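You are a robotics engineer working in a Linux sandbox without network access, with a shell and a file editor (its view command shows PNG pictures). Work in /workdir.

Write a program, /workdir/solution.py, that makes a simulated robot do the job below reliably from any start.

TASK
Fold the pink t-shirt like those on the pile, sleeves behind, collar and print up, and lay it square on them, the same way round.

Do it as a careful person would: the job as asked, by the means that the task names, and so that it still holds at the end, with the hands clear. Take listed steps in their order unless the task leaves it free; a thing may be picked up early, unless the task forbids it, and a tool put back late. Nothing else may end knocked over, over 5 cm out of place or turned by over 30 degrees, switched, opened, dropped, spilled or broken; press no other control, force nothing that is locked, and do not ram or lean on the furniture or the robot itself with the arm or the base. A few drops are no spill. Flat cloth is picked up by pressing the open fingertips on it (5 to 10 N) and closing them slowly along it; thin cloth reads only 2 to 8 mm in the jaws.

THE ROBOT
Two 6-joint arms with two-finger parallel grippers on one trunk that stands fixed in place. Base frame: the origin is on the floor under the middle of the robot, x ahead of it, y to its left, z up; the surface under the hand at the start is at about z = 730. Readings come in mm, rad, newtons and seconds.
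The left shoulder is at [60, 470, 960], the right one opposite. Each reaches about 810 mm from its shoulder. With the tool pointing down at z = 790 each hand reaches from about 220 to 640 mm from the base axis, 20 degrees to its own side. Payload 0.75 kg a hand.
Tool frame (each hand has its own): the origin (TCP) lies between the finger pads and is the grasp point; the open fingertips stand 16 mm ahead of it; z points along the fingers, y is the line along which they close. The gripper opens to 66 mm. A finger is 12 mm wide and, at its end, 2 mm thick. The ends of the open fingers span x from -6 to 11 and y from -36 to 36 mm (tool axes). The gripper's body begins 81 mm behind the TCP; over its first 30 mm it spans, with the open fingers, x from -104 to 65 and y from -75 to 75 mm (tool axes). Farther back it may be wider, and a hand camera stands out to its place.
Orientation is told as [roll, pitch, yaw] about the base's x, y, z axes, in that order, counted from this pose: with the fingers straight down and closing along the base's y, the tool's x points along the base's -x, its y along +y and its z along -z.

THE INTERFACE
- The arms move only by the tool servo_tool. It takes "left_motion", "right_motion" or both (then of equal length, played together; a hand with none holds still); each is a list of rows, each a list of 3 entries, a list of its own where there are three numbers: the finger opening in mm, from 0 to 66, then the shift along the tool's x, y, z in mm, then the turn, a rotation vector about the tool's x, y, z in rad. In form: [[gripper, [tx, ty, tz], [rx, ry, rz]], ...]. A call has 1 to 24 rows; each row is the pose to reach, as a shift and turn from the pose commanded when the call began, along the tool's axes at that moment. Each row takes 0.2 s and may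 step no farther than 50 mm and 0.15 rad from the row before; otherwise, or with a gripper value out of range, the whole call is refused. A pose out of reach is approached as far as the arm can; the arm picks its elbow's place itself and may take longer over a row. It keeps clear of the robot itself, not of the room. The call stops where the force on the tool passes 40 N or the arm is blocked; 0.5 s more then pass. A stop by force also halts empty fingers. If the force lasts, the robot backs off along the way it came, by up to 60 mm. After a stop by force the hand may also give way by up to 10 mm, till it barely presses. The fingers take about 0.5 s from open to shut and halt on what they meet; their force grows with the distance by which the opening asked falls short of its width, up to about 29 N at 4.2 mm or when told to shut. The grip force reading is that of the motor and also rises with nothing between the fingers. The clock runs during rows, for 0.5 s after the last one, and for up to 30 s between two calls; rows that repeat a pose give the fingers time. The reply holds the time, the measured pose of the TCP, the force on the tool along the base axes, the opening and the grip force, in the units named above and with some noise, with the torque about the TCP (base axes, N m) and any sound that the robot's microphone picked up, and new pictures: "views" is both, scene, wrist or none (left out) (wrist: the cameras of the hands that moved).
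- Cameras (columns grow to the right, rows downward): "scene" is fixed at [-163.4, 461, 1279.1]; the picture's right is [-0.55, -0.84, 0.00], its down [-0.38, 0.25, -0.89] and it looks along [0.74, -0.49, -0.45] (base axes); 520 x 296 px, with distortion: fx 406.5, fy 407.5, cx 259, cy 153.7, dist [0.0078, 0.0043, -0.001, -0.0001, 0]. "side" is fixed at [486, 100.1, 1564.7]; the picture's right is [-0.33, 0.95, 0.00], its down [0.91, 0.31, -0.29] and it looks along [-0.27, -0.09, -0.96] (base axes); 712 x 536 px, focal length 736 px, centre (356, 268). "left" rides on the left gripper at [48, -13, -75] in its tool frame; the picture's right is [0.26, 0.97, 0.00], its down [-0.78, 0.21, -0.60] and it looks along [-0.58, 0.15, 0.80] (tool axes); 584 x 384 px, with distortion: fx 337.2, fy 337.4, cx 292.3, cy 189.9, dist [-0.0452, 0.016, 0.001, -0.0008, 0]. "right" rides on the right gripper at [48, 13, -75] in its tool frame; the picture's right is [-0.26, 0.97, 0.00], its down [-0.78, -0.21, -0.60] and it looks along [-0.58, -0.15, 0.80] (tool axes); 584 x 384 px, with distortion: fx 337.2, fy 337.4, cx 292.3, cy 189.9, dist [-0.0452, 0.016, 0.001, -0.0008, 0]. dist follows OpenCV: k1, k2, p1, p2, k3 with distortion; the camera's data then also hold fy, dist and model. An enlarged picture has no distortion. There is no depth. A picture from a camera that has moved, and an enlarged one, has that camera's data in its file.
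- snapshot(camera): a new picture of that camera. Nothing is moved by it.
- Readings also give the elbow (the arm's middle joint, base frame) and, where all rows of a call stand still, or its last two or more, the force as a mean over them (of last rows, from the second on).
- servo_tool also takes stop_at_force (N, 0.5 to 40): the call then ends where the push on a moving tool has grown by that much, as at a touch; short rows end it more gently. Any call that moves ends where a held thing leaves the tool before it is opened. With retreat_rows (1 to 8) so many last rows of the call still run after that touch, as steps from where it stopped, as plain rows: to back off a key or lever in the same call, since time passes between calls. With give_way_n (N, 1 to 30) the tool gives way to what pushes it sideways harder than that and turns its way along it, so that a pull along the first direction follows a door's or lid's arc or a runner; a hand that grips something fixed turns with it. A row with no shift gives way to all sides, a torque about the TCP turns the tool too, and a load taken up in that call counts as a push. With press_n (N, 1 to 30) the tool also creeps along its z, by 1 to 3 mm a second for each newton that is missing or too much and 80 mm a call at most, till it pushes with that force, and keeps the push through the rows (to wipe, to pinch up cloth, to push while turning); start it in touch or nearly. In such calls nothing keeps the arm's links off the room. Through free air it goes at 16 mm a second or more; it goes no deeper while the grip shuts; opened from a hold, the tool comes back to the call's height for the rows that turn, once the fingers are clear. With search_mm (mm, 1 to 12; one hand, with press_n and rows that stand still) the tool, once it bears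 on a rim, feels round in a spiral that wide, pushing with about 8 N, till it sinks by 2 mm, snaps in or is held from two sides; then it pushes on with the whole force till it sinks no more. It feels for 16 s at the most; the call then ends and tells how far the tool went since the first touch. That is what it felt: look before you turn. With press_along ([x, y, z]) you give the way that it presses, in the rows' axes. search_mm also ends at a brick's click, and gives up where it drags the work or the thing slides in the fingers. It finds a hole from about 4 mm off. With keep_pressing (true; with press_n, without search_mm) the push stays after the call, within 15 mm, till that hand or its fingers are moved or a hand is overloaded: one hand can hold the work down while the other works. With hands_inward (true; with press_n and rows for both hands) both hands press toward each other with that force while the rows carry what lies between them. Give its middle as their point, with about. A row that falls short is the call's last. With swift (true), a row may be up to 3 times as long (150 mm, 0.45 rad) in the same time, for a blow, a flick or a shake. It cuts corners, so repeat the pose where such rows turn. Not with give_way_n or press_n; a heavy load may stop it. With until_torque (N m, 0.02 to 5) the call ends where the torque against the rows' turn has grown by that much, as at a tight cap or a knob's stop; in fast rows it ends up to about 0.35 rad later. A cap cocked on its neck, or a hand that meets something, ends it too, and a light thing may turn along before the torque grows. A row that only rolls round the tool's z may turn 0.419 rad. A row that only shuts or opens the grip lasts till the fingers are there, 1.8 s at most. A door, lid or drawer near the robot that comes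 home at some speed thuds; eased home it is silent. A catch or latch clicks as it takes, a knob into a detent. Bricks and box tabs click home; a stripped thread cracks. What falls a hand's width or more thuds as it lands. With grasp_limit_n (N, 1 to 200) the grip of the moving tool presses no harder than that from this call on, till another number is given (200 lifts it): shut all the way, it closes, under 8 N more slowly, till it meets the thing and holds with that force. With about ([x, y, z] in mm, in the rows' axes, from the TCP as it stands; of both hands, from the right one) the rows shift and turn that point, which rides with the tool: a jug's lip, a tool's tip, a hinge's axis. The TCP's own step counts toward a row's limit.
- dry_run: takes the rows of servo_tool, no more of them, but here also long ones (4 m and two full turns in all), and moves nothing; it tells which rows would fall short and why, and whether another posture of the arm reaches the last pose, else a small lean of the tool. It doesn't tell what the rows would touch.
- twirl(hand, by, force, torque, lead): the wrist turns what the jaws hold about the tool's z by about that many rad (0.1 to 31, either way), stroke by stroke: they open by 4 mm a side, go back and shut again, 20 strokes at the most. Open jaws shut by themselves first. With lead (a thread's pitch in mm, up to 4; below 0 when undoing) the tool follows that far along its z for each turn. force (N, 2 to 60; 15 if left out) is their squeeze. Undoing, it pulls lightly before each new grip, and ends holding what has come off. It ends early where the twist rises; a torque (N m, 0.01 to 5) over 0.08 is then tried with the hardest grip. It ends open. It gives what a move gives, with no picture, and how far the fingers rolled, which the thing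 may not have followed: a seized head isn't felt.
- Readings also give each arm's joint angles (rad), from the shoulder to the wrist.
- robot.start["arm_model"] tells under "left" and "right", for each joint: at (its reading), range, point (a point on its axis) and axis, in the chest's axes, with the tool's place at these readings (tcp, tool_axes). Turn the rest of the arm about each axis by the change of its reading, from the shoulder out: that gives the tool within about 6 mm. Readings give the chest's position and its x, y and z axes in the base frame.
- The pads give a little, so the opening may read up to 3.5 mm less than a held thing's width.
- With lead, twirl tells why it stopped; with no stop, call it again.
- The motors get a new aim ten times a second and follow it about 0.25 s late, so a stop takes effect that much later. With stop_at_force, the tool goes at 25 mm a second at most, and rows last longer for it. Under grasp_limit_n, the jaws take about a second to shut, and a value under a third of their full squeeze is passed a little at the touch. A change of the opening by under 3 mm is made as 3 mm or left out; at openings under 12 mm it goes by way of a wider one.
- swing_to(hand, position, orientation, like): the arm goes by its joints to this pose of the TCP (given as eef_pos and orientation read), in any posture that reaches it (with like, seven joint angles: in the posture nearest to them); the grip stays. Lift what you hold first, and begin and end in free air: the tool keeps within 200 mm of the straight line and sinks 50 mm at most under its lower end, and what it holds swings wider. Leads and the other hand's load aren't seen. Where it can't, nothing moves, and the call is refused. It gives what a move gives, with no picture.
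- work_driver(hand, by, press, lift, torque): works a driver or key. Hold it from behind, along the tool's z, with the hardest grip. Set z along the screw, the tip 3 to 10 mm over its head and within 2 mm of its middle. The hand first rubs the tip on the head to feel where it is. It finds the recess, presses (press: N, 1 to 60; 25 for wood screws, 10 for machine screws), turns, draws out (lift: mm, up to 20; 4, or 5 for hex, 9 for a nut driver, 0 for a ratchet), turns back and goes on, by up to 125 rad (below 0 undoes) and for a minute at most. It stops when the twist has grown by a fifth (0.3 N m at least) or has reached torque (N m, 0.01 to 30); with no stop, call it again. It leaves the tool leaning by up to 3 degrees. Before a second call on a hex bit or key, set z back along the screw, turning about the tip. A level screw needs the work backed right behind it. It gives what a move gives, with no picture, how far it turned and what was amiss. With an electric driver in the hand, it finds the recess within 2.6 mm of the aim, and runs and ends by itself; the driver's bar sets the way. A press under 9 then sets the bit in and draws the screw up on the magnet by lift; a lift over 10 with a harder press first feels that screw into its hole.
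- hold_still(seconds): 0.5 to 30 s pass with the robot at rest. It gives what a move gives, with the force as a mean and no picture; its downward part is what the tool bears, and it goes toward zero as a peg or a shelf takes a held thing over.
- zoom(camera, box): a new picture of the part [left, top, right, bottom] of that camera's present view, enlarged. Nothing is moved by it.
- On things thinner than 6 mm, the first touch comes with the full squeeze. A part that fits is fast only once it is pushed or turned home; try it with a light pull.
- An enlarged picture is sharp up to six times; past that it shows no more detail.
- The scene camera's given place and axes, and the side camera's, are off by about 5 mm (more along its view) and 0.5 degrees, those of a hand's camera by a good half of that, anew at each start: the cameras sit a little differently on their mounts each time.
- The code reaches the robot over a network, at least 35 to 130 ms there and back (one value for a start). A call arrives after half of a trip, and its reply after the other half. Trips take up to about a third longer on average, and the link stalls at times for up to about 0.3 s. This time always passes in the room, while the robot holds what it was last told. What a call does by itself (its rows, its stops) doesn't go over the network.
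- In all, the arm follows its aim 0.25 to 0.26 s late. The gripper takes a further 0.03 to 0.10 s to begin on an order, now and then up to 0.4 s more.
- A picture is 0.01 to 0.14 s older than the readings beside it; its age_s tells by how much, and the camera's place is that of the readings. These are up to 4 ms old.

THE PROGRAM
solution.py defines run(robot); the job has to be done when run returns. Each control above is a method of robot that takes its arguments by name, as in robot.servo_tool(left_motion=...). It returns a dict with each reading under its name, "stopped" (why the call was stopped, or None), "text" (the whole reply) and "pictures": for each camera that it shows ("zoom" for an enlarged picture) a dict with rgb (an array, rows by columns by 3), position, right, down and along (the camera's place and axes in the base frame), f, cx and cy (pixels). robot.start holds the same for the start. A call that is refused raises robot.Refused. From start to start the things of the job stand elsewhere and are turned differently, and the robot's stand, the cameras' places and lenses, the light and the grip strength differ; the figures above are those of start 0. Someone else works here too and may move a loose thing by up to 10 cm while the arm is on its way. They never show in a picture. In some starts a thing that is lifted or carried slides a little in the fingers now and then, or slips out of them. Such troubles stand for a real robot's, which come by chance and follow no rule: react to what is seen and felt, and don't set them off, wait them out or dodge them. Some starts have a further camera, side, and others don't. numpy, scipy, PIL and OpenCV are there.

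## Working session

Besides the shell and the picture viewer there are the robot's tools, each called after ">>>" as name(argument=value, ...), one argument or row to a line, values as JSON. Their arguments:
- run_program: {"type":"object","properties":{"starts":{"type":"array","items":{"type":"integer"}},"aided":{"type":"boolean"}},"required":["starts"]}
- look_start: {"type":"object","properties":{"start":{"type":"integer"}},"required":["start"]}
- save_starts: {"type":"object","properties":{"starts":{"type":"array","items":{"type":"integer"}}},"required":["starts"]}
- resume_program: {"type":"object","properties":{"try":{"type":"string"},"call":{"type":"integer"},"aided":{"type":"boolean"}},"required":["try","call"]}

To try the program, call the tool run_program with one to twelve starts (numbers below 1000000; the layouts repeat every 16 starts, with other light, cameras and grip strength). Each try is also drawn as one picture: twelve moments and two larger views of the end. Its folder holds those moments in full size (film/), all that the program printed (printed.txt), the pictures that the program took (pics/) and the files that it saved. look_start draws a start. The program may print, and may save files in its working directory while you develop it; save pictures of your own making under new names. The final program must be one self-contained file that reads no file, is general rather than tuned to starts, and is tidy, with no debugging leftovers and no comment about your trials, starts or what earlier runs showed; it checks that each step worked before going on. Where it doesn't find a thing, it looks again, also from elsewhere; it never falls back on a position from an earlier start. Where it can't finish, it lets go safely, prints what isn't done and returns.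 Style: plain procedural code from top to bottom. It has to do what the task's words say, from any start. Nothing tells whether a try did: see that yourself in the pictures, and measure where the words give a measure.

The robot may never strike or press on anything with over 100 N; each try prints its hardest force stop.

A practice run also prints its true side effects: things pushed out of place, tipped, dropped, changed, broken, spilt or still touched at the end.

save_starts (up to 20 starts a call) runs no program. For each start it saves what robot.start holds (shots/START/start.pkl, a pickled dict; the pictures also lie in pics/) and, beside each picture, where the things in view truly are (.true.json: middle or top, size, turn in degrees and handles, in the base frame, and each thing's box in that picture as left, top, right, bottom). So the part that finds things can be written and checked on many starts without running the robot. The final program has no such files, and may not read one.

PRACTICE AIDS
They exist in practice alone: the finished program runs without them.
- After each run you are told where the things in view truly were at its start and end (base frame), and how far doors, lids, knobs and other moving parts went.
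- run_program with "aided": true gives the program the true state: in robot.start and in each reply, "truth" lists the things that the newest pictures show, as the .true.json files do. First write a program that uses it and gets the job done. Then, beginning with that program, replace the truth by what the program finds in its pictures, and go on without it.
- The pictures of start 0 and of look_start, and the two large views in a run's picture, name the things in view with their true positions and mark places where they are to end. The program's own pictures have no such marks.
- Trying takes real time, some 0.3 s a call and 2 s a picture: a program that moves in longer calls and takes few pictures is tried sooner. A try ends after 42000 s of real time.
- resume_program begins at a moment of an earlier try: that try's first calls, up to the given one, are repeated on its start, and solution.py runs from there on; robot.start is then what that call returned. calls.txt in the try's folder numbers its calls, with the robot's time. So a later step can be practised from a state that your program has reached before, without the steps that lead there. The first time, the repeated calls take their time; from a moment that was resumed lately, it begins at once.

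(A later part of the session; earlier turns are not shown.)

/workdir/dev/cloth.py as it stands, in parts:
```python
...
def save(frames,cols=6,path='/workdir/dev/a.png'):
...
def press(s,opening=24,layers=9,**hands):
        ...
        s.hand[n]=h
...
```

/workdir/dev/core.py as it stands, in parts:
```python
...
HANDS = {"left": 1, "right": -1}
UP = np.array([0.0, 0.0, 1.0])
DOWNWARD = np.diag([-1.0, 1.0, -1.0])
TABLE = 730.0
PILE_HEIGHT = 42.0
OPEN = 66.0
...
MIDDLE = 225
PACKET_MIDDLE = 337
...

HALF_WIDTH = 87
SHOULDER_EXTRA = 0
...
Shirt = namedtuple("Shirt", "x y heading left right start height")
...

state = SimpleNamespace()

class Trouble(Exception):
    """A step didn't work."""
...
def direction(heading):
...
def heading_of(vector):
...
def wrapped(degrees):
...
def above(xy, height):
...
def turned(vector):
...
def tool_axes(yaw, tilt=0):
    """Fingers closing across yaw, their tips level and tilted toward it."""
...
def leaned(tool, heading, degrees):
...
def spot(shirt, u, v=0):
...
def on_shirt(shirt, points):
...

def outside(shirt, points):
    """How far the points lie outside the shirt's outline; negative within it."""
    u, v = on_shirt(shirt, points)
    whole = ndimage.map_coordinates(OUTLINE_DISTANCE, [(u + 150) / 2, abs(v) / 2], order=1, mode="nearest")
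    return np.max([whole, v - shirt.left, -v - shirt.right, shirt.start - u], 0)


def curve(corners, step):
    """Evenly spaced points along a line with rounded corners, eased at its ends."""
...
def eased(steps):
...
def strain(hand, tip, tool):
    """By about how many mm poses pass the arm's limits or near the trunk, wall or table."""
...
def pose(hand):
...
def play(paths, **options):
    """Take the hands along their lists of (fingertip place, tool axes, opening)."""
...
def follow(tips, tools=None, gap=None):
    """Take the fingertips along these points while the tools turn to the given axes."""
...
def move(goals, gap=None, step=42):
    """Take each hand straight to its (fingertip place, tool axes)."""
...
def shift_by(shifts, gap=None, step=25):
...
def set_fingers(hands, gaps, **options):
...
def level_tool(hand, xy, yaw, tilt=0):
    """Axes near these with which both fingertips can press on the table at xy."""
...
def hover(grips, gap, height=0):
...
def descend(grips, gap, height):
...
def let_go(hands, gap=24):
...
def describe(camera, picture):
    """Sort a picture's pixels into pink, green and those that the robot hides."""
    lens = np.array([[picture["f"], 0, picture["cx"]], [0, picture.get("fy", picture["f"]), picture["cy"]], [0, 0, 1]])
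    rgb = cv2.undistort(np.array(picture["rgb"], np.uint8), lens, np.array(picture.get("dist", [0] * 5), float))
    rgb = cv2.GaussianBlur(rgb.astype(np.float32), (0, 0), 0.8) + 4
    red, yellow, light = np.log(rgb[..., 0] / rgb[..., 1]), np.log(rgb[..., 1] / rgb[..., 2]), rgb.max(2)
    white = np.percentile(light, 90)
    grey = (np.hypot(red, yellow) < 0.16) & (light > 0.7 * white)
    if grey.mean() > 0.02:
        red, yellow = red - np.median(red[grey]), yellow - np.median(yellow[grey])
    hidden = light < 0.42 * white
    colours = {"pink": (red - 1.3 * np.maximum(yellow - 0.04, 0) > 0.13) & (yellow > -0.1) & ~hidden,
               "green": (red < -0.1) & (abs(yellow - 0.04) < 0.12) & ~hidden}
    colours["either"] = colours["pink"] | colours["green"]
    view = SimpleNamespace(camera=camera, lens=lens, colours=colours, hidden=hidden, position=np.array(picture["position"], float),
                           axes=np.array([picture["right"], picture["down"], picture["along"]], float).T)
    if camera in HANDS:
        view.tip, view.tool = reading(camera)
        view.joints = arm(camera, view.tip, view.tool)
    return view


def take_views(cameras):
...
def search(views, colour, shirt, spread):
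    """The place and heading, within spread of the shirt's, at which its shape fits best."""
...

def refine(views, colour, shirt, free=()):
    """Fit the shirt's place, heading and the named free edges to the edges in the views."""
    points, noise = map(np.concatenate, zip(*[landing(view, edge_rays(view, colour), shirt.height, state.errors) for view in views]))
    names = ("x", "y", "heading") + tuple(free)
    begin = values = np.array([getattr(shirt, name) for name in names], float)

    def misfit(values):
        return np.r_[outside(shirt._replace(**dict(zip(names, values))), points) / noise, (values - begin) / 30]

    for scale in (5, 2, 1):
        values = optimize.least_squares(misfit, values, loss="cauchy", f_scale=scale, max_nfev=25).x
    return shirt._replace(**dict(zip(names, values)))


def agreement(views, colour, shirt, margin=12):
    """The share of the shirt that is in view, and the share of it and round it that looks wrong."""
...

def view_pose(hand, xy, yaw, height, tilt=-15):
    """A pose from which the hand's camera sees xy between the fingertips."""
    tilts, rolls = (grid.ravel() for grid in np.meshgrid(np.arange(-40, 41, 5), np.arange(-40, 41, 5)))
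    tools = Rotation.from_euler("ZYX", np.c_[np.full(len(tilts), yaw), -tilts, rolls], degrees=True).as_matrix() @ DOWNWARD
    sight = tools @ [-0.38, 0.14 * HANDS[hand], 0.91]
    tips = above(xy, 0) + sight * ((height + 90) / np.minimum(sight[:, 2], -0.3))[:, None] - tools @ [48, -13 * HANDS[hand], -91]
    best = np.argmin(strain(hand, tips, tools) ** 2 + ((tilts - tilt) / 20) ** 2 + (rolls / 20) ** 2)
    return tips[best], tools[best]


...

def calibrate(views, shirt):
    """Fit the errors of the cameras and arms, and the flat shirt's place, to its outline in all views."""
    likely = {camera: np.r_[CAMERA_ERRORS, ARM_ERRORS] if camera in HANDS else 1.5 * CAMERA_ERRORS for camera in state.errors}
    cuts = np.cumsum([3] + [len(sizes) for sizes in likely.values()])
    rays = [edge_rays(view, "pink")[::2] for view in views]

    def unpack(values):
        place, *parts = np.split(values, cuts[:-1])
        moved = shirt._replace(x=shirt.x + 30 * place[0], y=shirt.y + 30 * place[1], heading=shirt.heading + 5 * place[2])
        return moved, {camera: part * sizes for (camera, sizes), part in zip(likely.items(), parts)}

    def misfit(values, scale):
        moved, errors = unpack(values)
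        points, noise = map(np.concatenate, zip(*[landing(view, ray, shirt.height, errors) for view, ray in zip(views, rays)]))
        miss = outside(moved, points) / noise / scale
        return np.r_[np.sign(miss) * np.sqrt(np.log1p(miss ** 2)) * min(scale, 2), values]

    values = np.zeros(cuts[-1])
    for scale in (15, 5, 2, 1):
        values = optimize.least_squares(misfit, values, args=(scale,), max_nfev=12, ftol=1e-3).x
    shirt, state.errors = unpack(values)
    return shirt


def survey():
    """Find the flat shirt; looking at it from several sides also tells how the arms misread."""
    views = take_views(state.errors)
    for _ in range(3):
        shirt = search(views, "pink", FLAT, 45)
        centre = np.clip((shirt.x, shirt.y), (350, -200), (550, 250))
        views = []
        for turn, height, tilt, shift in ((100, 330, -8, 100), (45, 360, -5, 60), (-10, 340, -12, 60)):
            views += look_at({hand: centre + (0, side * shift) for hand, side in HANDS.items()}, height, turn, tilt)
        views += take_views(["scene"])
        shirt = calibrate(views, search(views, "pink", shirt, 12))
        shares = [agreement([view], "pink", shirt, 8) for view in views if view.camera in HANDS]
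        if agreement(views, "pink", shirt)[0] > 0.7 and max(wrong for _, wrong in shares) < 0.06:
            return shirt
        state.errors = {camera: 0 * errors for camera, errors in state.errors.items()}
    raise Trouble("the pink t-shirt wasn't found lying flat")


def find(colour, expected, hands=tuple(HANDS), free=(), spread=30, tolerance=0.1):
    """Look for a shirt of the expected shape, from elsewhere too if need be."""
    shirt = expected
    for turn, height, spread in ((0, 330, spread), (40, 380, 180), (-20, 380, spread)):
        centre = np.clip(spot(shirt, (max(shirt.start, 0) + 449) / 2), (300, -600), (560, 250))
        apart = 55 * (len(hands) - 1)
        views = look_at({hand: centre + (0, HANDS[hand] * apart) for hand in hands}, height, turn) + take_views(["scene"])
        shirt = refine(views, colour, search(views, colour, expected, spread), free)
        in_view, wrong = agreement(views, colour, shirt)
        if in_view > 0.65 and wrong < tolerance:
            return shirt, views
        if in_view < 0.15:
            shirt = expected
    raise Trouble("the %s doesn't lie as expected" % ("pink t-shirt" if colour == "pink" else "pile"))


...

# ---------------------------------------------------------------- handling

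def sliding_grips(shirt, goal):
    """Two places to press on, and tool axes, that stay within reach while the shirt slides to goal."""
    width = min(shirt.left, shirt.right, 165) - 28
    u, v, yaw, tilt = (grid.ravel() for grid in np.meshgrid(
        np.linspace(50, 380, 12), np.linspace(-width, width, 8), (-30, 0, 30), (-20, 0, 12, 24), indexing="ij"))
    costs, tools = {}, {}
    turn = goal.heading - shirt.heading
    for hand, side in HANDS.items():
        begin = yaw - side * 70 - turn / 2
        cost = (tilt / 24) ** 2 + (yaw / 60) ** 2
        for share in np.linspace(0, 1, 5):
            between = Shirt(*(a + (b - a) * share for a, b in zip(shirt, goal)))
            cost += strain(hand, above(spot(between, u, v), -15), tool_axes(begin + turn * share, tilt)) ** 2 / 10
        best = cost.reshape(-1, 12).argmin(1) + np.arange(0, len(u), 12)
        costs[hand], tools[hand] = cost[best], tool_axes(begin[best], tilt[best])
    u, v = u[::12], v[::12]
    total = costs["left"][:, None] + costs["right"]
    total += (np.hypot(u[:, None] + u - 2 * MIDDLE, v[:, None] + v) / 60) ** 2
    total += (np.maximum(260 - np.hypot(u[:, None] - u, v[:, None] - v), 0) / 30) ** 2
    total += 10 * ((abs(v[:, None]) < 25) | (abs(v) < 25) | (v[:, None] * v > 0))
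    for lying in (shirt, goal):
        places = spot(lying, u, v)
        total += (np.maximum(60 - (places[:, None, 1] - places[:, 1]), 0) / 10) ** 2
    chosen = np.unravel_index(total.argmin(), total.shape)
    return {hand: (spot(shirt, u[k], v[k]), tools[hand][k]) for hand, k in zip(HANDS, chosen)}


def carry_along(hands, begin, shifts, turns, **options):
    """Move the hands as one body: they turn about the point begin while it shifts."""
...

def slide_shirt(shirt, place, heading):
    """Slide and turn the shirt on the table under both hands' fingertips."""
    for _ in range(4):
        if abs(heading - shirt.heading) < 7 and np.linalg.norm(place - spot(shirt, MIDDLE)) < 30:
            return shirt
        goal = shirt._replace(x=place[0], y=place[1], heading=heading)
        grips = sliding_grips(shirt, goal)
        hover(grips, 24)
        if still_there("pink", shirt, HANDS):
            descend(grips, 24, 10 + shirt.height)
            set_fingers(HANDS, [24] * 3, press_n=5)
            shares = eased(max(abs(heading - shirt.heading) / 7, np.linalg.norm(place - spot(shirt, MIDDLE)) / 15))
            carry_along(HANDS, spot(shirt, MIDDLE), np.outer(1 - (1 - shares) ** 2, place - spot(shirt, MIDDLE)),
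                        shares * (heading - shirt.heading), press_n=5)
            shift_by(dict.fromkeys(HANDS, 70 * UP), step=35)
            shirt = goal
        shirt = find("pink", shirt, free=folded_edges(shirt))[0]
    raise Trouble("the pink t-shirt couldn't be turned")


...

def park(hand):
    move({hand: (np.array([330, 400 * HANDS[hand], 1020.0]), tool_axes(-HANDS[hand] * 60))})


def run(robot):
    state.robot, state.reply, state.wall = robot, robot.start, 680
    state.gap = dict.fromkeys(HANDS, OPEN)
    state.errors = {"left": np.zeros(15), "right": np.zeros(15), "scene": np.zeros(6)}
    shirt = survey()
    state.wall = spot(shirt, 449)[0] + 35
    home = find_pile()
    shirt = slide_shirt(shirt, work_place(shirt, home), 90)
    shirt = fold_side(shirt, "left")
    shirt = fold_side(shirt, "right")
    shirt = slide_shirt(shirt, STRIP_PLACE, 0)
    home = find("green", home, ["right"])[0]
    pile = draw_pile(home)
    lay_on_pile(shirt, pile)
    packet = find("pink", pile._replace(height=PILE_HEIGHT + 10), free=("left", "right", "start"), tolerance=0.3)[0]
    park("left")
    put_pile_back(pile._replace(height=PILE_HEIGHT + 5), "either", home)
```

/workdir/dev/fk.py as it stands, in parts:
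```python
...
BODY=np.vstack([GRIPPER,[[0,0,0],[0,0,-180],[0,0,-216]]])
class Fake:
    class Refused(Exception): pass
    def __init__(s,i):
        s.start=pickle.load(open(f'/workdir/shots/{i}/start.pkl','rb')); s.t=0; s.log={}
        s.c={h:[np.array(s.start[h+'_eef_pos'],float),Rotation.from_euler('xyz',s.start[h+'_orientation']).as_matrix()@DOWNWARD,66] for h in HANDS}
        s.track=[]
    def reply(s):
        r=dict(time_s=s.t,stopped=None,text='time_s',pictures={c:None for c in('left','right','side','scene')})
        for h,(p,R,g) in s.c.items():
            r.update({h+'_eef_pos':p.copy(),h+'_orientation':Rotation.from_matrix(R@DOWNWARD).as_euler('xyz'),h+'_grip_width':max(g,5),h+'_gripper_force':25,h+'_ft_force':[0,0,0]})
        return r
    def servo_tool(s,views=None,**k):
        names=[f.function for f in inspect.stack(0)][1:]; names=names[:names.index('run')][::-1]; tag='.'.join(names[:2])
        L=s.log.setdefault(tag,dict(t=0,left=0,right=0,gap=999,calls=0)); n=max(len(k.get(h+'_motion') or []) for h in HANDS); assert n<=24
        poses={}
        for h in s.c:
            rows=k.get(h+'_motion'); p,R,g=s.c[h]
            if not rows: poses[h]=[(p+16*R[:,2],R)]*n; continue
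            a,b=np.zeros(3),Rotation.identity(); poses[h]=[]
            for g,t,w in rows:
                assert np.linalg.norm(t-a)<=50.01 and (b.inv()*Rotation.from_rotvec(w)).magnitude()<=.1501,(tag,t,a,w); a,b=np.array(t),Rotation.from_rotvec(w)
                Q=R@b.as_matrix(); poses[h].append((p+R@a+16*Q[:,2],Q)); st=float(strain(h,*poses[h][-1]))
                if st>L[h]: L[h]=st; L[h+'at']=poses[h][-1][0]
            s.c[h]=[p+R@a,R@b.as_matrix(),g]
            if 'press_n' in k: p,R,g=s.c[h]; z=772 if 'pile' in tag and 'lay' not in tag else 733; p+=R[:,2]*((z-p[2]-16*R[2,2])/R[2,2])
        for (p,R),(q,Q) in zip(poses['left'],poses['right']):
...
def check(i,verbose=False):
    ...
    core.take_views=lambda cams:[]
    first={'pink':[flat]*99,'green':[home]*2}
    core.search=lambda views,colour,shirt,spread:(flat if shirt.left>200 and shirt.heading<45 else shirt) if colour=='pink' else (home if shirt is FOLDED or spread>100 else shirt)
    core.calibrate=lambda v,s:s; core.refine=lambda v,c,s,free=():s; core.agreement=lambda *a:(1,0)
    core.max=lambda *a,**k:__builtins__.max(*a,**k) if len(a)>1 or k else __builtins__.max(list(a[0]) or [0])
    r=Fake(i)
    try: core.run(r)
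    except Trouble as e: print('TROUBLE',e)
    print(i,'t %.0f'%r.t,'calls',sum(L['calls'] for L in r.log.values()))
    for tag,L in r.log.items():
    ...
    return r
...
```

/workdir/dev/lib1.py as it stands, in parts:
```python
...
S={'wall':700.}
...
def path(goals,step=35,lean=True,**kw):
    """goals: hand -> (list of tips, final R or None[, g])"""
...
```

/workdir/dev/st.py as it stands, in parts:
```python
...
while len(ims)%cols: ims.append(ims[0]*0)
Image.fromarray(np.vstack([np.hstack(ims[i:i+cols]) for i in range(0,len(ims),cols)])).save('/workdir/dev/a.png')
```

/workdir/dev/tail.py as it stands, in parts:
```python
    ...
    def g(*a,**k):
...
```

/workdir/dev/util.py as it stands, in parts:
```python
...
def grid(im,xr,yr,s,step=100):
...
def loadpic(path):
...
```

```bash
cd /workdir/dev; sed -n '/^def rotate90/,/^def [a-z]*(/p' lib1.py | head -40; python - <<'EOF'
import re,glob,json,numpy as np
from core import *
for d in sorted(glob.glob('../runs/013_*'),key=lambda d:int(d.split('start')[1])):
    L=open(d+'/log.txt').read().split('\n'); S=None; n=0
    for i,l in enumerate(L):
        m=re.search(r'agreement \(\(\),pink,S\(([^)]*)\),15\)',l)
        if m: S=Shirt(*map(float,m[1].split(',')))
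        if re.search(r'\. 3 P l.*w2[34]\.\d/0.*w2[234]\.\d/0',l):
            P=[np.array(json.loads(x)[:2]) for x in re.findall(r' [lr](\[[^]]*\])',l)]
            r=[x for x in L[i:] if ' refine ' in x][0].split('->')[1]; a=[x for x in L[i:] if ' agreement ' in x][0].split('->')[1]; g=[x for x in L[i:] if ' search ' in x][0].split('S(')[1].split(')')[0]
            if S.left>200: print(d[-7:],np.array(S[:3],int),'grips',[np.array(on_shirt(S,p)).astype(int).tolist() for p in P],'goal',g[:10],r[:15],a)
EOF
```

```text
def rotate90(xc,yc=0):
    o,eu,ev=frame(); yaw=heading(eu); at=lambda u,v:o+u*eu+v*ev
    c0=at(225,0); k=c0[1]/150; A,B=at(270,130-15*k*(k>0)),at(100,-45-45*k*(k>0))
    approach({'left':(A,level_pose('left',P3(A,-20),yaw-45)[0]),'right':(B,level_pose('right',P3(B,-20),yaw-20)[0])},24)
    hold(SH,[24]*3,press_n=5)
    c1=np.array([xc,yc]); n=14; rows={'left':[],'right':[]}
    for k in range(1,n+1):
        Q=Rot.from_euler('z',(92-yaw)*k/n,degrees=True).as_matrix()
        for h,p in(('left',A),('right',B)):
            rows[h].append((S[h]['p']+np.r_[c0+(c1-c0)*k/n+Q[:2,:2]@(p-c0)-p,0],Q@S[h]['R'],24))
    for h in rows:
        s=strains(h,np.array([r[0] for r in rows[h]]),np.array([r[1] for r in rows[h]])).max(0)
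        if s.max()>4: print('slide strain',h,np.round(s))
    play(rows,press_n=5)
    go(**{h:(S[h]['p']+UP*80,) for h in SH}); look('side')
_start0 [446  94  -9] grips [[319, 98], [112, -56]] goal 400,83,90,  S(395,88,88,30  (1.00,0.00)
_start1 [455 146   1] grips [[349, 60], [79, -58]] goal 400,103,90  S(399,110,89,3  (0.99,0.01)
_start2 [439 -39   1] grips [[290, 138], [138, -96]] goal 400,40,90,  S(399,39,85,30  (1.00,0.01)
_start3 [413  15   1] grips [[319, 99], [109, -97]] goal 400,40,90,  S(398,42,86,30  (1.00,0.00)
_start4 [420 108   0] grips [[349, 60], [110, -55]] goal 400,40,90,  S(394,47,88,30  (1.00,0.00)
_start5 [491 -84 -10] grips [[200, 97], [108, -134]] goal 400,6,90,3  S(408,-64,57,3  (0.99,0.17)
_start6 [457 117   3] grips [[350, 95], [78, -93]] goal 400,40,90,  S(396,46,88,30  (1.00,0.00)
_start7 [456 127  12] grips [[381, 95], [81, -93]] goal 400,50,90,  S(395,58,86,30  (1.00,0.00)
_start8 [ 409 -124    2] grips [[230, 136], [172, -134]] goal 400,-34,90  S(405,-60,78,3  (0.96,0.07)
_start8 [405 -60  78] grips [[320, 95], [139, -98]] goal 400,-34,90  S(391,-13,94,3  (0.98,0.07)
_start8 [405 -60  78] grips [[326, 115], [181, -106]] goal 400,-34,90  S(391,-13,94,3  (0.98,0.07)
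_start9 [432 119 -11] grips [[352, 97], [80, -96]] goal 400,40,90,  S(397,42,88,30  (1.00,0.00)
start12 [471 139  -6] grips [[320, 98], [109, -93]] goal 400,40,90,  S(401,46,86,30  (1.00,0.01)
start14 [442 -37  -2] grips [[291, 97], [138, -94]] goal 400,40,90,  S(402,31,84,30  (1.00,0.02)
```

```bash
cd /workdir/dev; cat > dv.py <<'EOF'
# dv.py cols width run:n ...  pictures with their classification outlines
import sys,glob,numpy as np,cv2
import core
from util import *
cols,W=int(sys.argv[1]),int(sys.argv[2]); ims=[]
for a in sys.argv[3:]:
    run,n=a.split(':'); f=glob.glob(f'/workdir/runs/{run}/pics/{int(n):03d}_*.png')[0]; p=loadpic(f); v=core.describe('x',p)
    im=cv2.undistort(p['rgb'],v.lens,np.array(p.get('dist',[0]*5),float))
    for m,c in((v.colours['pink'],(255,0,255)),(v.colours['green'],(0,200,0)),(v.hidden,(255,255,0))): cv2.drawContours(im,cv2.findContours(m.astype(np.uint8),cv2.RETR_LIST,cv2.CHAIN_APPROX_NONE)[0],-1,c,1)
    im=cv2.resize(im,(W,int(W*.658)),interpolation=cv2.INTER_AREA); cv2.putText(im,run+' '+f.split('/')[-1],(3,14),0,.45,(255,0,0)); ims.append(im)
while len(ims)%cols: ims.append(ims[0]*0)
Image.fromarray(np.vstack([np.hstack(ims[i:i+cols]) for i in range(0,len(ims),cols)])).save('/workdir/dev/a.png')
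EOF
for s in 3 0 2; do ls ../runs/013_start$s/pics | grep "right.png" | tail -7 | tr '\n' ' '; echo; done
rm -f a.png; python dv.py 3 500 $(for s in 3 0; do ls ../runs/013_start$s/pics | grep "right.png" | tail -$((s==3?4:2)) | cut -c1-3 | sed "s/^/013_start$s:/"; done)
```

```text
114_right.png 123_right.png 145_right.png 151_right.png 156_right.png 159_right.png 162_right.png 
142_right.png 146_right.png 151_right.png 155_right.png 160_right.png 164_right.png 169_right.png 
156_right.png 159_right.png 169_right.png 172_right.png 181_right.png 184_right.png 193_right.png 
```

View /workdir/dev/a.png

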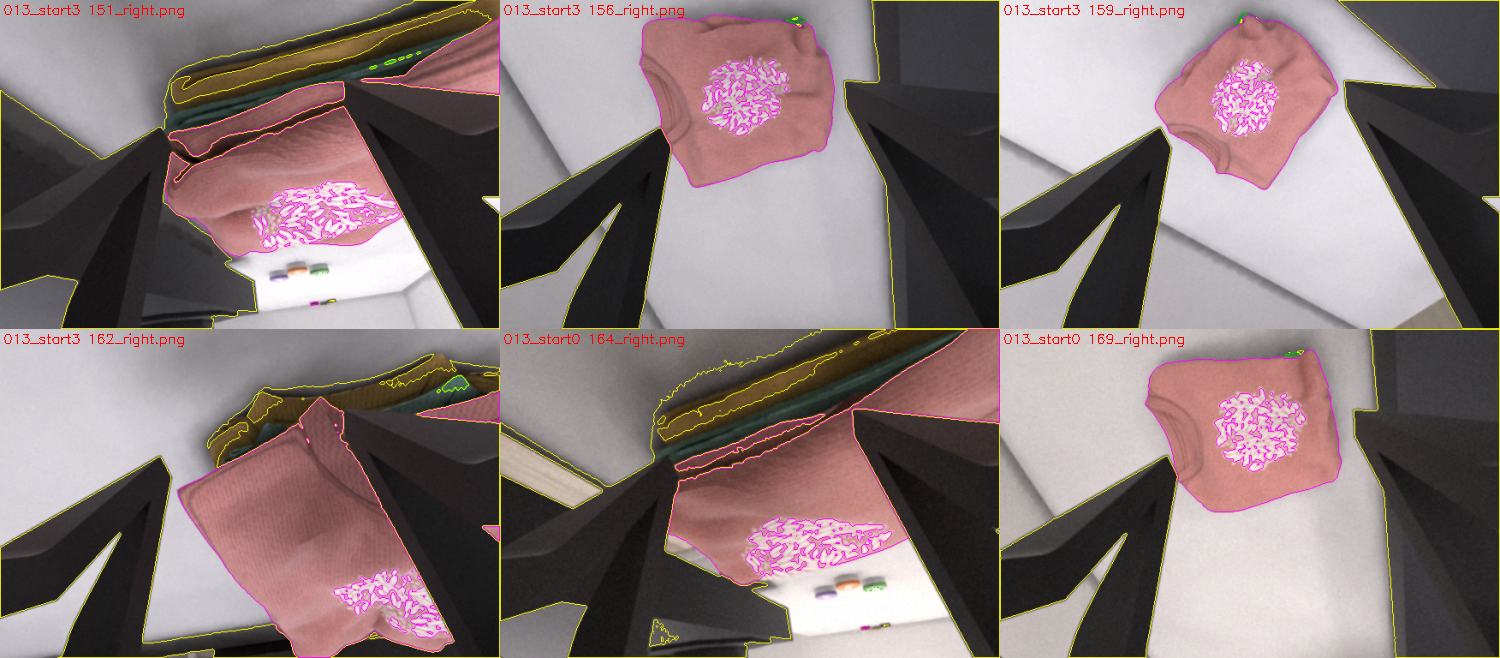

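```bash
cd /workdir/runs; for s in 0 2 3 4 6 7 9 12 14; do echo "== $s top $(grep 'TRUE lay_on' 013_start$s/log.txt | awk '{print $NF}')"; awk '/TRUE draw_pile/{n++} /pinch \(/{if(n)exit} n' 013_start$s/log.txt | grep " P " | head -4| python -c "
import sys,re
o=[]
for l in sys.stdin:
    m=re.findall(r'([lr])\[(-?\d+),(-?\d+),(\d+)\]w([\d.]+)/\d+F\[(-?\d+),(-?\d+),(-?\d+)\]',l); o.append(' '.join(f'{a[0]}{a[2]},z{int(a[3])-730} w{a[4]} F{a[7]}' for a in m))
print('   '+' | '.join(o))"; done;  awk '/TRUE draw_pile/{n++} n' 013_start6/log.txt | sed -n 3,14p | cut -c1-150
```

```text
== 0 top 819
   l130,z11 w49.5 F7 r15,z12 w50.2 F4 | l123,z11 w4.6 F8 r26,z11 w5.3 F10
== 2 top 813
   l119,z10 w49.6 F7 r2,z15 w49.9 F7 | l113,z10 w6.2 F8 r9,z14 w6.2 F9
== 3 top 817
   l105,z9 w49.3 F5 r-10,z14 w49.3 F6 | l96,z9 w4.6 F7 r0,z13 w4.9 F10
== 4 top 816
   l128,z10 w47.8 F5 r9,z7 w50.0 F4 | l121,z9 w4.4 F10 r20,z7 w6.1 F9 | l126,z18 w50.3 F3 r14,z18 w6.0 F-3 | l110,z11 w5.6 F10 r14,z19 w6.0 F-3
== 6 top 819
   l138,z6 w50.5 F2 r-7,z7 w50.2 F2 | l132,z4 w4.2 F0 r1,z6 w6.5 F4 | l133,z3 w0.0 F1 r0,z6 w4.6 F0 | l135,z16 w49.8 F3 r-5,z28 w4.6 F-4
== 7 top 813
   l162,z11 w48.5 F8 r47,z19 w48.8 F7 | l159,z11 w5.8 F9 r51,z19 w3.8 F10 | l161,z31 w5.8 F-4 r50,z23 w49.8 F2 | l162,z32 w5.8 F-4 r67,z20 w6.5 F9
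== 9 top 813
   l106,z7 w48.4 F3 r-12,z12 w49.9 F4 | l96,z5 w8.2 F1 r-4,z10 w8.8 F3 | l99,z4 w4.0 F9 r-3,z10 w5.7 F8 | l104,z17 w49.9 F3 r-7,z22 w5.5 F-3
== 12 top 821
   l127,z9 w49.0 F6 r8,z9 w50.4 F5 | l121,z9 w4.0 F8 r17,z8 w4.3 F8 | l125,z17 w49.7 F3 r11,z20 w50.4 F2 | l108,z10 w5.4 F11 r32,z9 w6.5 F12
== 14 top 818
   l105,z9 w49.8 F10 r-17,z8 w49.9 F4 | l103,z9 w0.0 F11 r-10,z8 w2.1 F9 | l99,z16 w50.1 F3 r-12,z21 w50.1 F3 | l86,z11 w3.8 F11 r8,z10 w3.6 F10
 98.4     . 10  l[403,131,813]w50.5/0F[1,-1,3] r[407,-2,810]w50.2/0F[-6,-6,1]
 99.3     . 2  l[400,135,766]w50.5/0F[1,-1,3] r[415,-4,770]w50.2/0F[-1,0,2]
100.3     . 2  l[400,138,749]w50.5/0F[-1,1,2] r[413,-7,751]w50.2/0F[1,0,2]
101.7     . 4 P l[400,138,736]w50.5/0F[-4,3,2] r[412,-7,737]w50.2/0F[-4,-4,2]
105.7     . 11 P l[403,132,734]w4.2/0F[1,1,0] r[414,1,736]w6.5/5F[-1,0,4] stopped in row 9 (left hand): the held thing left the tool; the commanded po
107.2     . 2 P l[403,133,733]w0.0/16F[4,-3,1] r[413,0,736]w4.6/29F[5,6,0]
108.3     . 3  l[400,136,758]w0.0/16F[3,-2,-5] r[409,-4,758]w4.6/29F[5,5,-6]
109.9     . 4  l[403,136,753]w49.8/0F[-3,1,1] r[409,-5,758]w4.6/29F[6,5,-3]
110.8     . 2  l[398,135,758]w49.8/0F[3,-3,-4] r[409,-5,758]w4.6/29F[4,4,-3]
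111.8     . 2  l[403,135,757]w49.8/0F[2,-2,0] r[409,-5,758]w4.6/29F[5,4,-4]
113.2     . 4 P l[403,135,746]w49.8/0F[-2,2,3] r[409,-5,758]w4.6/29F[4,4,-4]
117.9     . 11 P l[407,117,734]w3.0/29F[-5,6,14] r[410,-5,759]w4.6/29F[4,4,-3]
```

```bash
cd /workdir/dev; cp core.py core_013.py; python - <<'EOF'
s=open('core.py').read()
def sub(a,b,new):
    global s
    i=s.index(a); j=s.index(b,i) if b else len(s); s=s[:i]+new+s[j:]
def rep(a,b):
    global s
    assert a in s,a; s=s.replace(a,b)
sub('HALF_WIDTH = 87','state = Simple','''HEM_LINE, SHOULDER_LINE = 81, 74
SIDE_LIFT, SIDE_REACH = 158, 145
FOLD_U, FOLD_IN = 200, 27
ROLL_IN = 15
HALF_PRESS = 7
STRIP_PLACE = np.array([420.0, 80.0])
PILE_PLACE = np.array([378.0, -160.0])

# A shirt lies with (MIDDLE, 0) at (x, y) and shows from u = start on. Of its sides, none, the left
# or both are folded, at v = width there and at v = width + taper at the collar.
Shirt = namedtuple("Shirt", "x y heading folds width taper start height")
FLAT = Shirt(450, 0, 0, 0, 89, 0, -50, 2)
FOLDED = Shirt(330, -400, 0, 2, 89, 0, MIDDLE, PILE_HEIGHT - 8)

''')
rep('''    return np.max([whole, v - shirt.left, -v - shirt.right, shirt.start - u], 0)''','''    edge = shirt.width + shirt.taper * (u / MIDDLE - 1)
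    return np.max([whole, shirt.start - u, v - edge, -v - edge][:2 + shirt.folds], 0)''')
rep('''def outside(shirt, points):''','''def middle_of(shirt):
    return spot(shirt, PACKET_MIDDLE if shirt.start > 0 else MIDDLE)


def placed(shirt, place, heading):
    """The same shirt with its middle at this place."""
    x, y = place - middle_of(shirt._replace(x=0, y=0, heading=heading))
    return shirt._replace(x=x, y=y, heading=heading)


def lies_at(shirt, place, heading, distance, turn):
    return np.linalg.norm(place - middle_of(shirt)) < distance and abs(wrapped(heading - shirt.heading)) < turn


def outside(shirt, points):''')
rep('''    colours["either"] = colours["pink"] | colours["green"]
''','')
rep('''def refine(views, colour, shirt, free=()):
    """Fit the shirt's place, heading and the named free edges to the edges in the views."""''','''def refine(views, colour, shirt):
    """Fit the shirt's place and heading, and the folds of the pink one, to the edges in the views."""''')
rep('''    names = ("x", "y", "heading") + tuple(free)
''','''    names = ["x", "y", "heading"]
    if colour == "pink":
        names += ["width", "taper"] * (shirt.folds > 0) + ["start"] * int(shirt.start > 0)
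''')
sub('def view_pose(','def calibrate(','''def view_pose(hand, point, yaw, height, tilt):
    """A pose from which the hand's camera sees the point between the fingertips."""
    tilts, rolls = (grid.ravel() for grid in np.meshgrid(np.arange(-40, 41, 5), np.arange(-40, 41, 5)))
    tools = Rotation.from_euler("ZYX", np.c_[np.full(len(tilts), yaw), -tilts, rolls], degrees=True).as_matrix() @ DOWNWARD
    sight = tools @ [-0.38, 0.14 * HANDS[hand], 0.91]
    tips = point + sight * ((height + 90) / np.minimum(sight[:, 2], -0.3))[:, None] - tools @ [48, -13 * HANDS[hand], -91]
    best = np.argmin(strain(hand, tips, tools) ** 2 + ((tilts - tilt) / 20) ** 2 + (rolls / 20) ** 2)
    return tips[best], tools[best]


def look_at(points, height, turn, tilt=-12):
    """Move the hands to where their cameras see these points, and take pictures."""
    goals = {hand: view_pose(hand, point, -HANDS[hand] * (90 - turn), height, tilt) for hand, point in points.items()}
    if len(goals) == 2:
        crowding = max(310 - (goals["left"][0][1] - goals["right"][0][1]), 0)
        goals = {hand: (tip + [0, HANDS[hand] * crowding / 2, 0], tool) for hand, (tip, tool) in goals.items()}
    move(goals, OPEN)
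    return take_views(points)


''')
rep('look_at({hand: centre + (0, side * shift) for','look_at({hand: above(centre + (0, side * shift), 0) for')
sub('def find(colour','# ---------------------------------------------------------------- handling','''def find(colour, expected, hands=tuple(HANDS), spread=30, tolerance=0.1, turn=0):
    """Look for a shirt of one of the expected shapes, from elsewhere too if need be."""
    shirt = expected[0]
    for swing, height, widening in ((0, 330, 1), (40, 380, 2), (-20, 380, 2)):
        centre, apart = np.clip(middle_of(shirt), (300, -640), (560, 250)), 55 * (len(hands) - 1)
        views = look_at({hand: above(centre + (0, HANDS[hand] * apart), shirt.height) for hand in hands}, height, turn + swing)
        views += take_views(["scene"] if len(hands) == 2 else [])
        fits = [refine(views, colour, search(views, colour, shape, spread * widening)) for shape in expected]
        shirt = min(fits, key=lambda fit: agreement(views, colour, fit)[1])
        in_view, wrong = agreement(views, colour, shirt)
        if in_view > 0.65 and wrong < tolerance:
            return shirt
        if in_view < 0.15:
            shirt = expected[0]
    raise Trouble("the %s doesn't lie as expected" % ("pink t-shirt" if colour == "pink" else "pile"))


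def still_there(colour, shirt, hands):
    """Whether the shirt lies where it did, as seen from close by or else by a look from above."""
    if agreement(take_views([*hands, "scene"]), colour, shirt, 15)[1] < 0.12:
        return True
    poses, gap = {hand: pose(hand) for hand in hands}, max(state.gap[hand] for hand in hands)
    if not lies_at(find(colour, [shirt], hands), middle_of(shirt), shirt.heading, 12, 4):
        return False
    move(poses, gap)
    return True


def find_pile():
    views = take_views(["right", "scene"])
    guess = search(views, "green", FOLDED, 45)
    in_view, wrong = agreement(views, "green", guess, 25)
    return find("green", [guess if in_view > 0.1 and wrong < 0.3 else FOLDED], ["right"], spread=90)


''')
rep('width = min(shirt.left, shirt.right, 165) - 28','width = (shirt.width if shirt.folds else 165) - 28')
sub('def slide_shirt(','def park(','''def press(hands, newtons):
    """Options for a move in which these hands keep pressing straight down."""
    down = np.mean([-UP @ pose(hand)[1] for hand in hands], 0)
    return {"press_n": newtons, "press_along": (down / np.linalg.norm(down)).tolist()}


def press_down(grips, gap, height, newtons):
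    """Set the fingertips on the cloth, till they sink no farther."""
    descend(grips, gap, height + 8)
    for _ in range(3):
        before = {hand: pose(hand)[0][2] for hand in grips}
        set_fingers(grips, [gap] * 3, **press(grips, newtons))
        if all(before[hand] - pose(hand)[0][2] < 7 for hand in grips):
            return


def slide_shirt(shirt, place, heading):
    """Slide and turn the shirt on the table under both hands' fingertips."""
    for _ in range(4):
        if lies_at(shirt, place, heading, 30, 8):
            return shirt
        goal = placed(shirt, place, heading)
        grips = sliding_grips(shirt, goal)
        hover(grips, 24)
        if still_there("pink", shirt, HANDS):
            press_down(grips, 24, shirt.height, 5)
            way, turn = place - middle_of(shirt), heading - shirt.heading
            shares = eased(max(abs(turn) / 7, np.linalg.norm(way) / 15))
            carry_along(HANDS, middle_of(shirt), np.outer(1 - (1 - shares) ** 2, way), shares * turn, **press(HANDS, 5))
            shift_by(dict.fromkeys(HANDS, 70 * UP), step=35)
            shirt = goal
        shirt = find("pink", [shirt])
    raise Trouble("the pink t-shirt couldn't be turned")


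def thickness(hand):
    """What the fingers hold, as a firm grip would read it."""
    return state.reply[hand + "_grip_width"] - 0.05 * max(25 - state.reply[hand + "_gripper_force"], 0)


def work_fingers(hands, gaps, drift, newtons):
    """Open or close the pressing fingers; the hands shift by drift for each mm that the fingers close."""
    play({hand: [(pose(hand)[0] + np.r_[drift, 0] * (state.gap[hand] - gap) + pose(hand)[1][:, 0] * 0.1 * row, pose(hand)[1], gap)
                 for row, gap in enumerate(gaps)] for hand in hands}, grasp_limit_n=25, **press(hands, newtons))


def pinch(grips, gap, least, height, drift=np.zeros(2), newtons=6):
    """Press the open fingertips on the cloth and close them, again where too few layers were caught."""
    hands = list(grips)
    press_down(grips, gap, height, newtons)
    for attempt in range(4):
        work_fingers(hands, [*range(gap - 5, 7, -5), 5, 0, 0], drift, min(newtons + 2 * attempt, 10))
        hands = [hand for hand in hands if thickness(hand) < (least if attempt < 2 else 1.5)]
        if not hands:
            play({hand: [(pose(hand)[0] + UP * rise, pose(hand)[1], 0) for rise in (10, 22, 34)] for hand in grips})
            return
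        work_fingers(hands, np.linspace(0, gap, 5)[1:], drift, 3)
        set_fingers(hands, [gap] * 3, **press(hands, min(newtons + 2 * attempt + 2, 10)))
    raise Trouble("the cloth couldn't be pinched up")


def fold_side(shirt):
    """Lift the next side along its fold line, let the flap hang, and lay the shirt back on top of it."""
    folds, gap = shirt.folds + 1, 44
    side = 1 if folds == 1 else -1
    ends = {"left": (398, SHOULDER_LINE), "right": (20, HEM_LINE)}
    for _ in range(4):
        inward = -side * direction(shirt.heading + 90)
        places = {hand: spot(shirt, u, side * (v + gap / 2)) for hand, (u, v) in ends.items()}
        grips = {hand: (xy, level_tool(hand, xy, shirt.heading - 90 - 90 * HANDS[hand])) for hand, xy in places.items()}
        hover(grips, gap)
        if still_there("pink", shirt, HANDS):
            pinch(grips, gap, 2.5, shirt.height, inward / 2)
            line = {hand: spot(shirt, u + 3 * HANDS[hand], side * v) for hand, (u, v) in ends.items()}
            reach, lift = SIDE_REACH, SIDE_LIFT
            for corners in ([(0, 15), (8, 40), (0.35 * reach, 0.72 * lift), (0.8 * reach, lift), (reach, lift)],
                            [(reach, lift), (reach - 22, lift - 42), (0.42 * reach, 46), (12, 17), (-6, 12)]):
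                follow({hand: np.array([above(line[hand] + inward * d, z) for d, z in curve(corners, 28)]) for hand in HANDS},
                       {hand: tool for hand, (_, tool) in grips.items()})
            let_go(HANDS)
        shirt = find("pink", [shirt._replace(folds=folds, height=10), shirt])
        if shirt.folds == folds and shirt.width < 115:
            return shirt
        shirt = shirt._replace(folds=folds - 1)
    raise Trouble("a side of the pink t-shirt didn't fold under")


def draw_pile(pile):
    """Slide the pile under the right hand's fingertips to where both hands reach over it."""
    for _ in range(4):
        if lies_at(pile, PILE_PLACE, 0, 25, 14):
            return pile
        centre = middle_of(pile)
        grips = {"right": (centre, level_tool("right", centre, pile.heading + 60))}
        hover(grips, OPEN, PILE_HEIGHT)
        if still_there("green", pile, list(grips)):
            press_down(grips, OPEN, PILE_HEIGHT, 9)
            way = (PILE_PLACE - centre) * 1.03
            shares = eased(np.linalg.norm(way) / 18)
            carry_along(grips, centre, np.outer(shares, way), -shares * pile.heading, **press(grips, 9))
            shift_by({"right": 70 * UP}, step=35)
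            pile = placed(pile, PILE_PLACE, 0)
        pile = find("green", [pile], ["right"], spread=40)
    if not lies_at(pile, PILE_PLACE, 0, 45, 25):
        raise Trouble("the pile couldn't be drawn within reach")
    return pile


def lay_on_pile(shirt, pile):
    """Lift the strip by its middle and lay it on the pile, from the collar end to the fold."""
    gap = 50
    for _ in range(3):
        apart = max(shirt.width - FOLD_IN, 56)
        places = {hand: spot(shirt, FOLD_U, side * apart) for hand, side in HANDS.items()}
        grips = {hand: (xy, level_tool(hand, xy, shirt.heading - HANDS[hand] * 90, 30)) for hand, xy in places.items()}
        hover(grips, gap)
        if still_there("pink", shirt, HANDS):
            break
        shirt = find("pink", [shirt])
    else:
        raise Trouble("the pink t-shirt doesn't stay in its place")
    pinch(grips, gap, 4.4, 10, newtons=HALF_PRESS)

    def carry(corners, step, lean):
        points = curve([(*xy, z, heading) for xy, z, heading in corners], step)
        heading = points[-1, 3]
        follow({hand: np.array([above(p[:2] + side * (apart + 2) * direction(p[3] + 90), p[2]) for p in points])
                for hand, side in HANDS.items()},
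               {hand: leaned(tool_axes(heading - side * 90, 30 + ROLL_IN), heading, lean) for hand, side in HANDS.items()})

    def over_pile(along, height):
        return spot(pile, PACKET_MIDDLE + along), PILE_HEIGHT + height, pile.heading

    begin = spot(shirt, FOLD_U)
    carry([(begin, 20, shirt.heading), (begin, PILE_HEIGHT + 260, shirt.heading), (begin, PILE_HEIGHT + 285, shirt.heading), over_pile(135, 285)], 30, 15)
    carry([over_pile(135, 285), over_pile(-75, 50), over_pile(-100, 18)], 24, 30)
    let_go(HANDS)
    return find("pink", [pile._replace(height=PILE_HEIGHT + 22)], tolerance=0.25)


def push_pile(pile, place, heading):
    """One push with the right hand's two fingertips on a side of the pile, toward this place and heading."""
    centre = middle_of(pile)
    way, turn = place - centre, wrapped(heading - pile.heading)
    normals = pile.heading + np.array([-90, 0, 90])
    normal = normals[np.argmax(direction(normals) @ way * [1.5, 1, 1.5])]
    depth, breadth = (114, 89) if normal == pile.heading else (92, 112)
    wanted = wrapped(heading_of(way) - normal)
    turn = np.clip(np.clip(turn, 2 * wanted - 40, 2 * wanted + 40), turn - 12, turn + 12)
    slant = np.clip(wanted - turn / 2, -24, 24)
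    travel = direction(normal + turn / 2 + slant)
    length = max(way @ travel, 2 * abs(turn), 10)
    aside = np.clip(depth * np.tan(np.radians(slant)) + 80 * turn / length, 45 - breadth, breadth - 45)
    contact = centre - depth * direction(normal) - aside * direction(normal + 90)
    begin = contact - 28 * direction(normal)
    tools = tool_axes(normal, np.arange(28, 9, -3))
    spin = turned(UP * np.radians(turn))
    strains = np.maximum(strain("right", above(begin, 8), tools), strain("right", above(contact + length * travel, 8), spin @ tools))
    grips = {"right": (begin, tools[np.argmin(np.maximum(strains, 8))])}
    hover(grips, OPEN, 30)
    descend(grips, OPEN, 11)
    if pose("right")[0][2] > TABLE + 25:
        shift_by({"right": 90 * UP})
        return pile
    play({"right": [(above(begin + (contact - begin) * share, 11), grips["right"][1], OPEN) for share in (0.5, 1)]})
    shares = eased(length / 18)
    carry_along(grips, centre, np.outer(shares, length * travel), shares * turn)
    back = np.r_[direction(normal + turn) * -30, 0]
    follow({"right": pose("right")[0] + np.array([back / 2, back, back + 45 * UP, back + 90 * UP])})
    return placed(pile, centre + length * travel, pile.heading + turn)


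def put_pile_back(pile, colour, home):
    for _ in range(4):
        if lies_at(pile, middle_of(home), home.heading, 25, 18):
            return
        pile = find(colour, [push_pile(pile, middle_of(home), home.heading)], ["right"], spread=20, tolerance=0.25, turn=140)
    if not lies_at(pile, middle_of(home), home.heading, 40, 25):
        raise Trouble("the pile isn't back in its place")


def work_place(shirt, pile):
    """Where the flat shirt can turn clear of the wall and the pile."""
    corners = spot(pile, np.linspace(MIDDLE, 449, 9), 105)
    room = np.sqrt(np.maximum(295 ** 2 - (corners[:, 0] - 400) ** 2, 0))
    return np.array([400, np.clip(max((corners[:, 1] + room).max(), min(shirt.y + 90, 40)), -40, 140)])


''')
sub('    shirt = slide_shirt(shirt, work_place(shirt, home), 90)',None,'''    if shirt.y < -45:
        shirt = slide_shirt(shirt, np.array([min(shirt.x, 440), 20]), shirt.heading)
    shirt = slide_shirt(shirt, work_place(shirt, home), 90)
    shirt = fold_side(fold_side(shirt))
    shirt = slide_shirt(shirt, STRIP_PLACE, 0)
    pile = draw_pile(home)
    packet = lay_on_pile(shirt, pile)
    park("left")
    put_pile_back(packet, "pink", home)
''')
open('core.py','w').write(s)
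t=open('fk.py').read()
t=t.replace("(flat if shirt.left>200 and shirt.heading<45 else shirt) if colour=='pink' else (home if shirt is FOLDED or spread>100 else shirt)","(flat if shirt is FLAT else shirt) if colour=='pink' else (home if shirt is FOLDED else shirt)").replace("lambda v,c,s,free=():s","lambda v,c,s:s")
t=t.replace("z=772 if 'pile' in tag and 'lay' not in tag else 733; p+=R[:,2]*((z-p[2]-16*R[2,2])/R[2,2])","z=772 if 'draw' in tag else 733; p[2]=z-16*R[2,2]")
t=t.replace("    print(i,'t %.0f'%r.t","    print(i,'pushes',pushes,'t %.0f'%r.t").replace("    r=Fake(i)\n","""    r=Fake(i); pushes=[]
    def pp(p,*a):
        q=PUSH(p,*a); pushes.append((middle_of(q).round().astype(int).tolist(),int(q.heading),int(np.degrees(np.arccos(-pose('right')[1][2,2]))))); return q
    core.push_pile=pp
""").replace("class Fake:","PUSH=core.push_pile\nclass Fake:")
open('fk.py','w').write(t)
EOF
python fk.py $(seq 0 15)
```

```text
0 pushes [([438, -336], -2, 21)] t 135 calls 73
1 pushes [([475, -314], 29, 24)] t 134 calls 73
    slide_shirt.find t5 gap 43
2 pushes [([422, -545], 30, 15)] t 140 calls 73
    slide_shirt.find t5 gap 31
3 pushes [([439, -446], -15, 21)] t 137 calls 73
    slide_shirt.find t5 gap 44
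4 pushes [([378, -385], -1, 18)] t 135 calls 73
    slide_shirt.find t5 gap 44
    put_pile_back.pp t14 gap 297 right 8 [378. -40. 741.]
5 pushes [([502, -547], 21, 18)] t 156 calls 82
    slide_shirt.find t8 gap 32
6 pushes [([398, -393], -11, 18)] t 136 calls 73
    slide_shirt.find t5 gap 44
7 pushes [([440, -347], 4, 21)] t 134 calls 73
    slide_shirt.find t5 gap 44
8 pushes [([430, -580], 6, 18)] t 155 calls 83
    slide_shirt.find t8 gap 44
9 pushes [([464, -433], -13, 21), ([496, -427], -13, 5)] t 149 calls 80
    slide_shirt.find t5 gap 44
    put_pile_back.pp t23 gap 275 right 26 [ 316. -444.  741.]
10 pushes [([399, -294], -17, 21)] t 134 calls 73
    slide_shirt.find t5 gap 34
    put_pile_back.pp t13 gap 287 right 7 [359. -40. 741.]
11 pushes [([453, -517], 1, 21)] t 151 calls 81
    slide_shirt.find t7 gap 44
    put_pile_back.pp t16 gap 287 right 7 [359. -40. 741.]
12 pushes [([459, -417], -13, 21), ([542, -400], -13, 16)] t 149 calls 80
    slide_shirt.find t5 gap 44
    put_pile_back.pp t24 gap 275 right 30 [ 346. -432.  741.]
13 pushes [([474, -528], 30, 18)] t 154 calls 81
    slide_shirt.find t8 gap 30
14 pushes [([383, -454], -9, 18)] t 137 calls 73
    slide_shirt.find t5 gap 30
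15 pushes [([434, -475], 12, 18)] t 138 calls 73
    slide_shirt.find t5 gap 44
```

```bash
cd /workdir/dev; cat > v2.py <<'EOF'
VARIANTS={0:{},1:dict(ROLL_IN=0),2:dict(SIDE_LIFT=150,SIDE_REACH=125),3:dict(SIDE_LIFT=170,SIDE_REACH=155),4:dict(SHOULDER_LINE=68),5:{},
 6:dict(SHOULDER_LINE=81),7:dict(ROLL_IN=28),8:{},9:dict(HALF_PRESS=9),12:dict(HEM_LINE=76,SHOULDER_LINE=70),14:dict(FOLD_IN=35)}
def clear(tag):
    move({'left':(np.array([330,330,1020.]),tool_axes(-60)),'right':(np.array([300,-470,1020.]),tool_axes(30))}); side(tag)
def pat(pile,along,v,n=8):
    places={h:spot(pile,PACKET_MIDDLE+along,s*v) for h,s in HANDS.items()}
    g={h:(xy,tool_axes(pile.heading-HANDS[h]*90,30)) for h,xy in places.items()}
    hover(g,50,PILE_HEIGHT+10); press_down(g,50,PILE_HEIGHT+14,n); shift_by(dict.fromkeys(HANDS,75*UP),step=35)
def ex():
    f=lay_on_pile
    def g(shirt,pile):
        r=f(shirt,pile); clear('packet')
        if PAT: pat(pile,-80,62); side('pat1'); pat(pile,5,65); clear('patted')
        return r
    globals()['lay_on_pile']=g
EXTRA=[ex]; PAT=False
for k in(0,1,2,3,4,6,7): VARIANTS[k]['PAT']=True
EOF
cat core.py tail.py v2.py > ../solution.py; python -c "
import sys; sys.path.insert(0,'/workdir'); import solution; print('ok')"; python - <<'EOF'
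import pickle
s=pickle.load(open('/workdir/shots/0/start.pkl','rb')); m=s['arm_model']['right']
print([j['range'] for j in (m['joints'] if 'joints' in m else m)] if isinstance(m,dict) and 'joints' in m else str(m)[:600])
EOF
```

```text
ok
{'at': [1.09048, 0.50981, 0.0, 0.87074, 0.0007, 1.78425, 1.08298], 'range': [[-3.05433, 3.05433], [-1.81514, 1.22173], [0.0, 0.0], [0.03491, 3.10669], [-3.05433, 3.05433], [-1.8326, 2.19911], [-3.05433, 3.05433]], 'point': [[60.0, -470.0, -48.0], [60.0, -470.0, 0.0], [60.0, -470.0, 0.0], [151.7, -294.1, 232.8], [242.4, -119.9, 270.6], [287.8, -32.8, 289.5], [286.6, -34.9, 184.8]], 'axis': [[0.0, 0.0, 1.0], [-0.8868, 0.4621, 0.0], [0.0, 0.0, 0.0], [-0.8868, 0.4621, 0.0], [0.4538, 0.8708, 0.189], [-0.8869, 0.462, 0.0006], [-0.0113, -0.0204, -0.9997]], 'slides': [False, False, False, False, False
```

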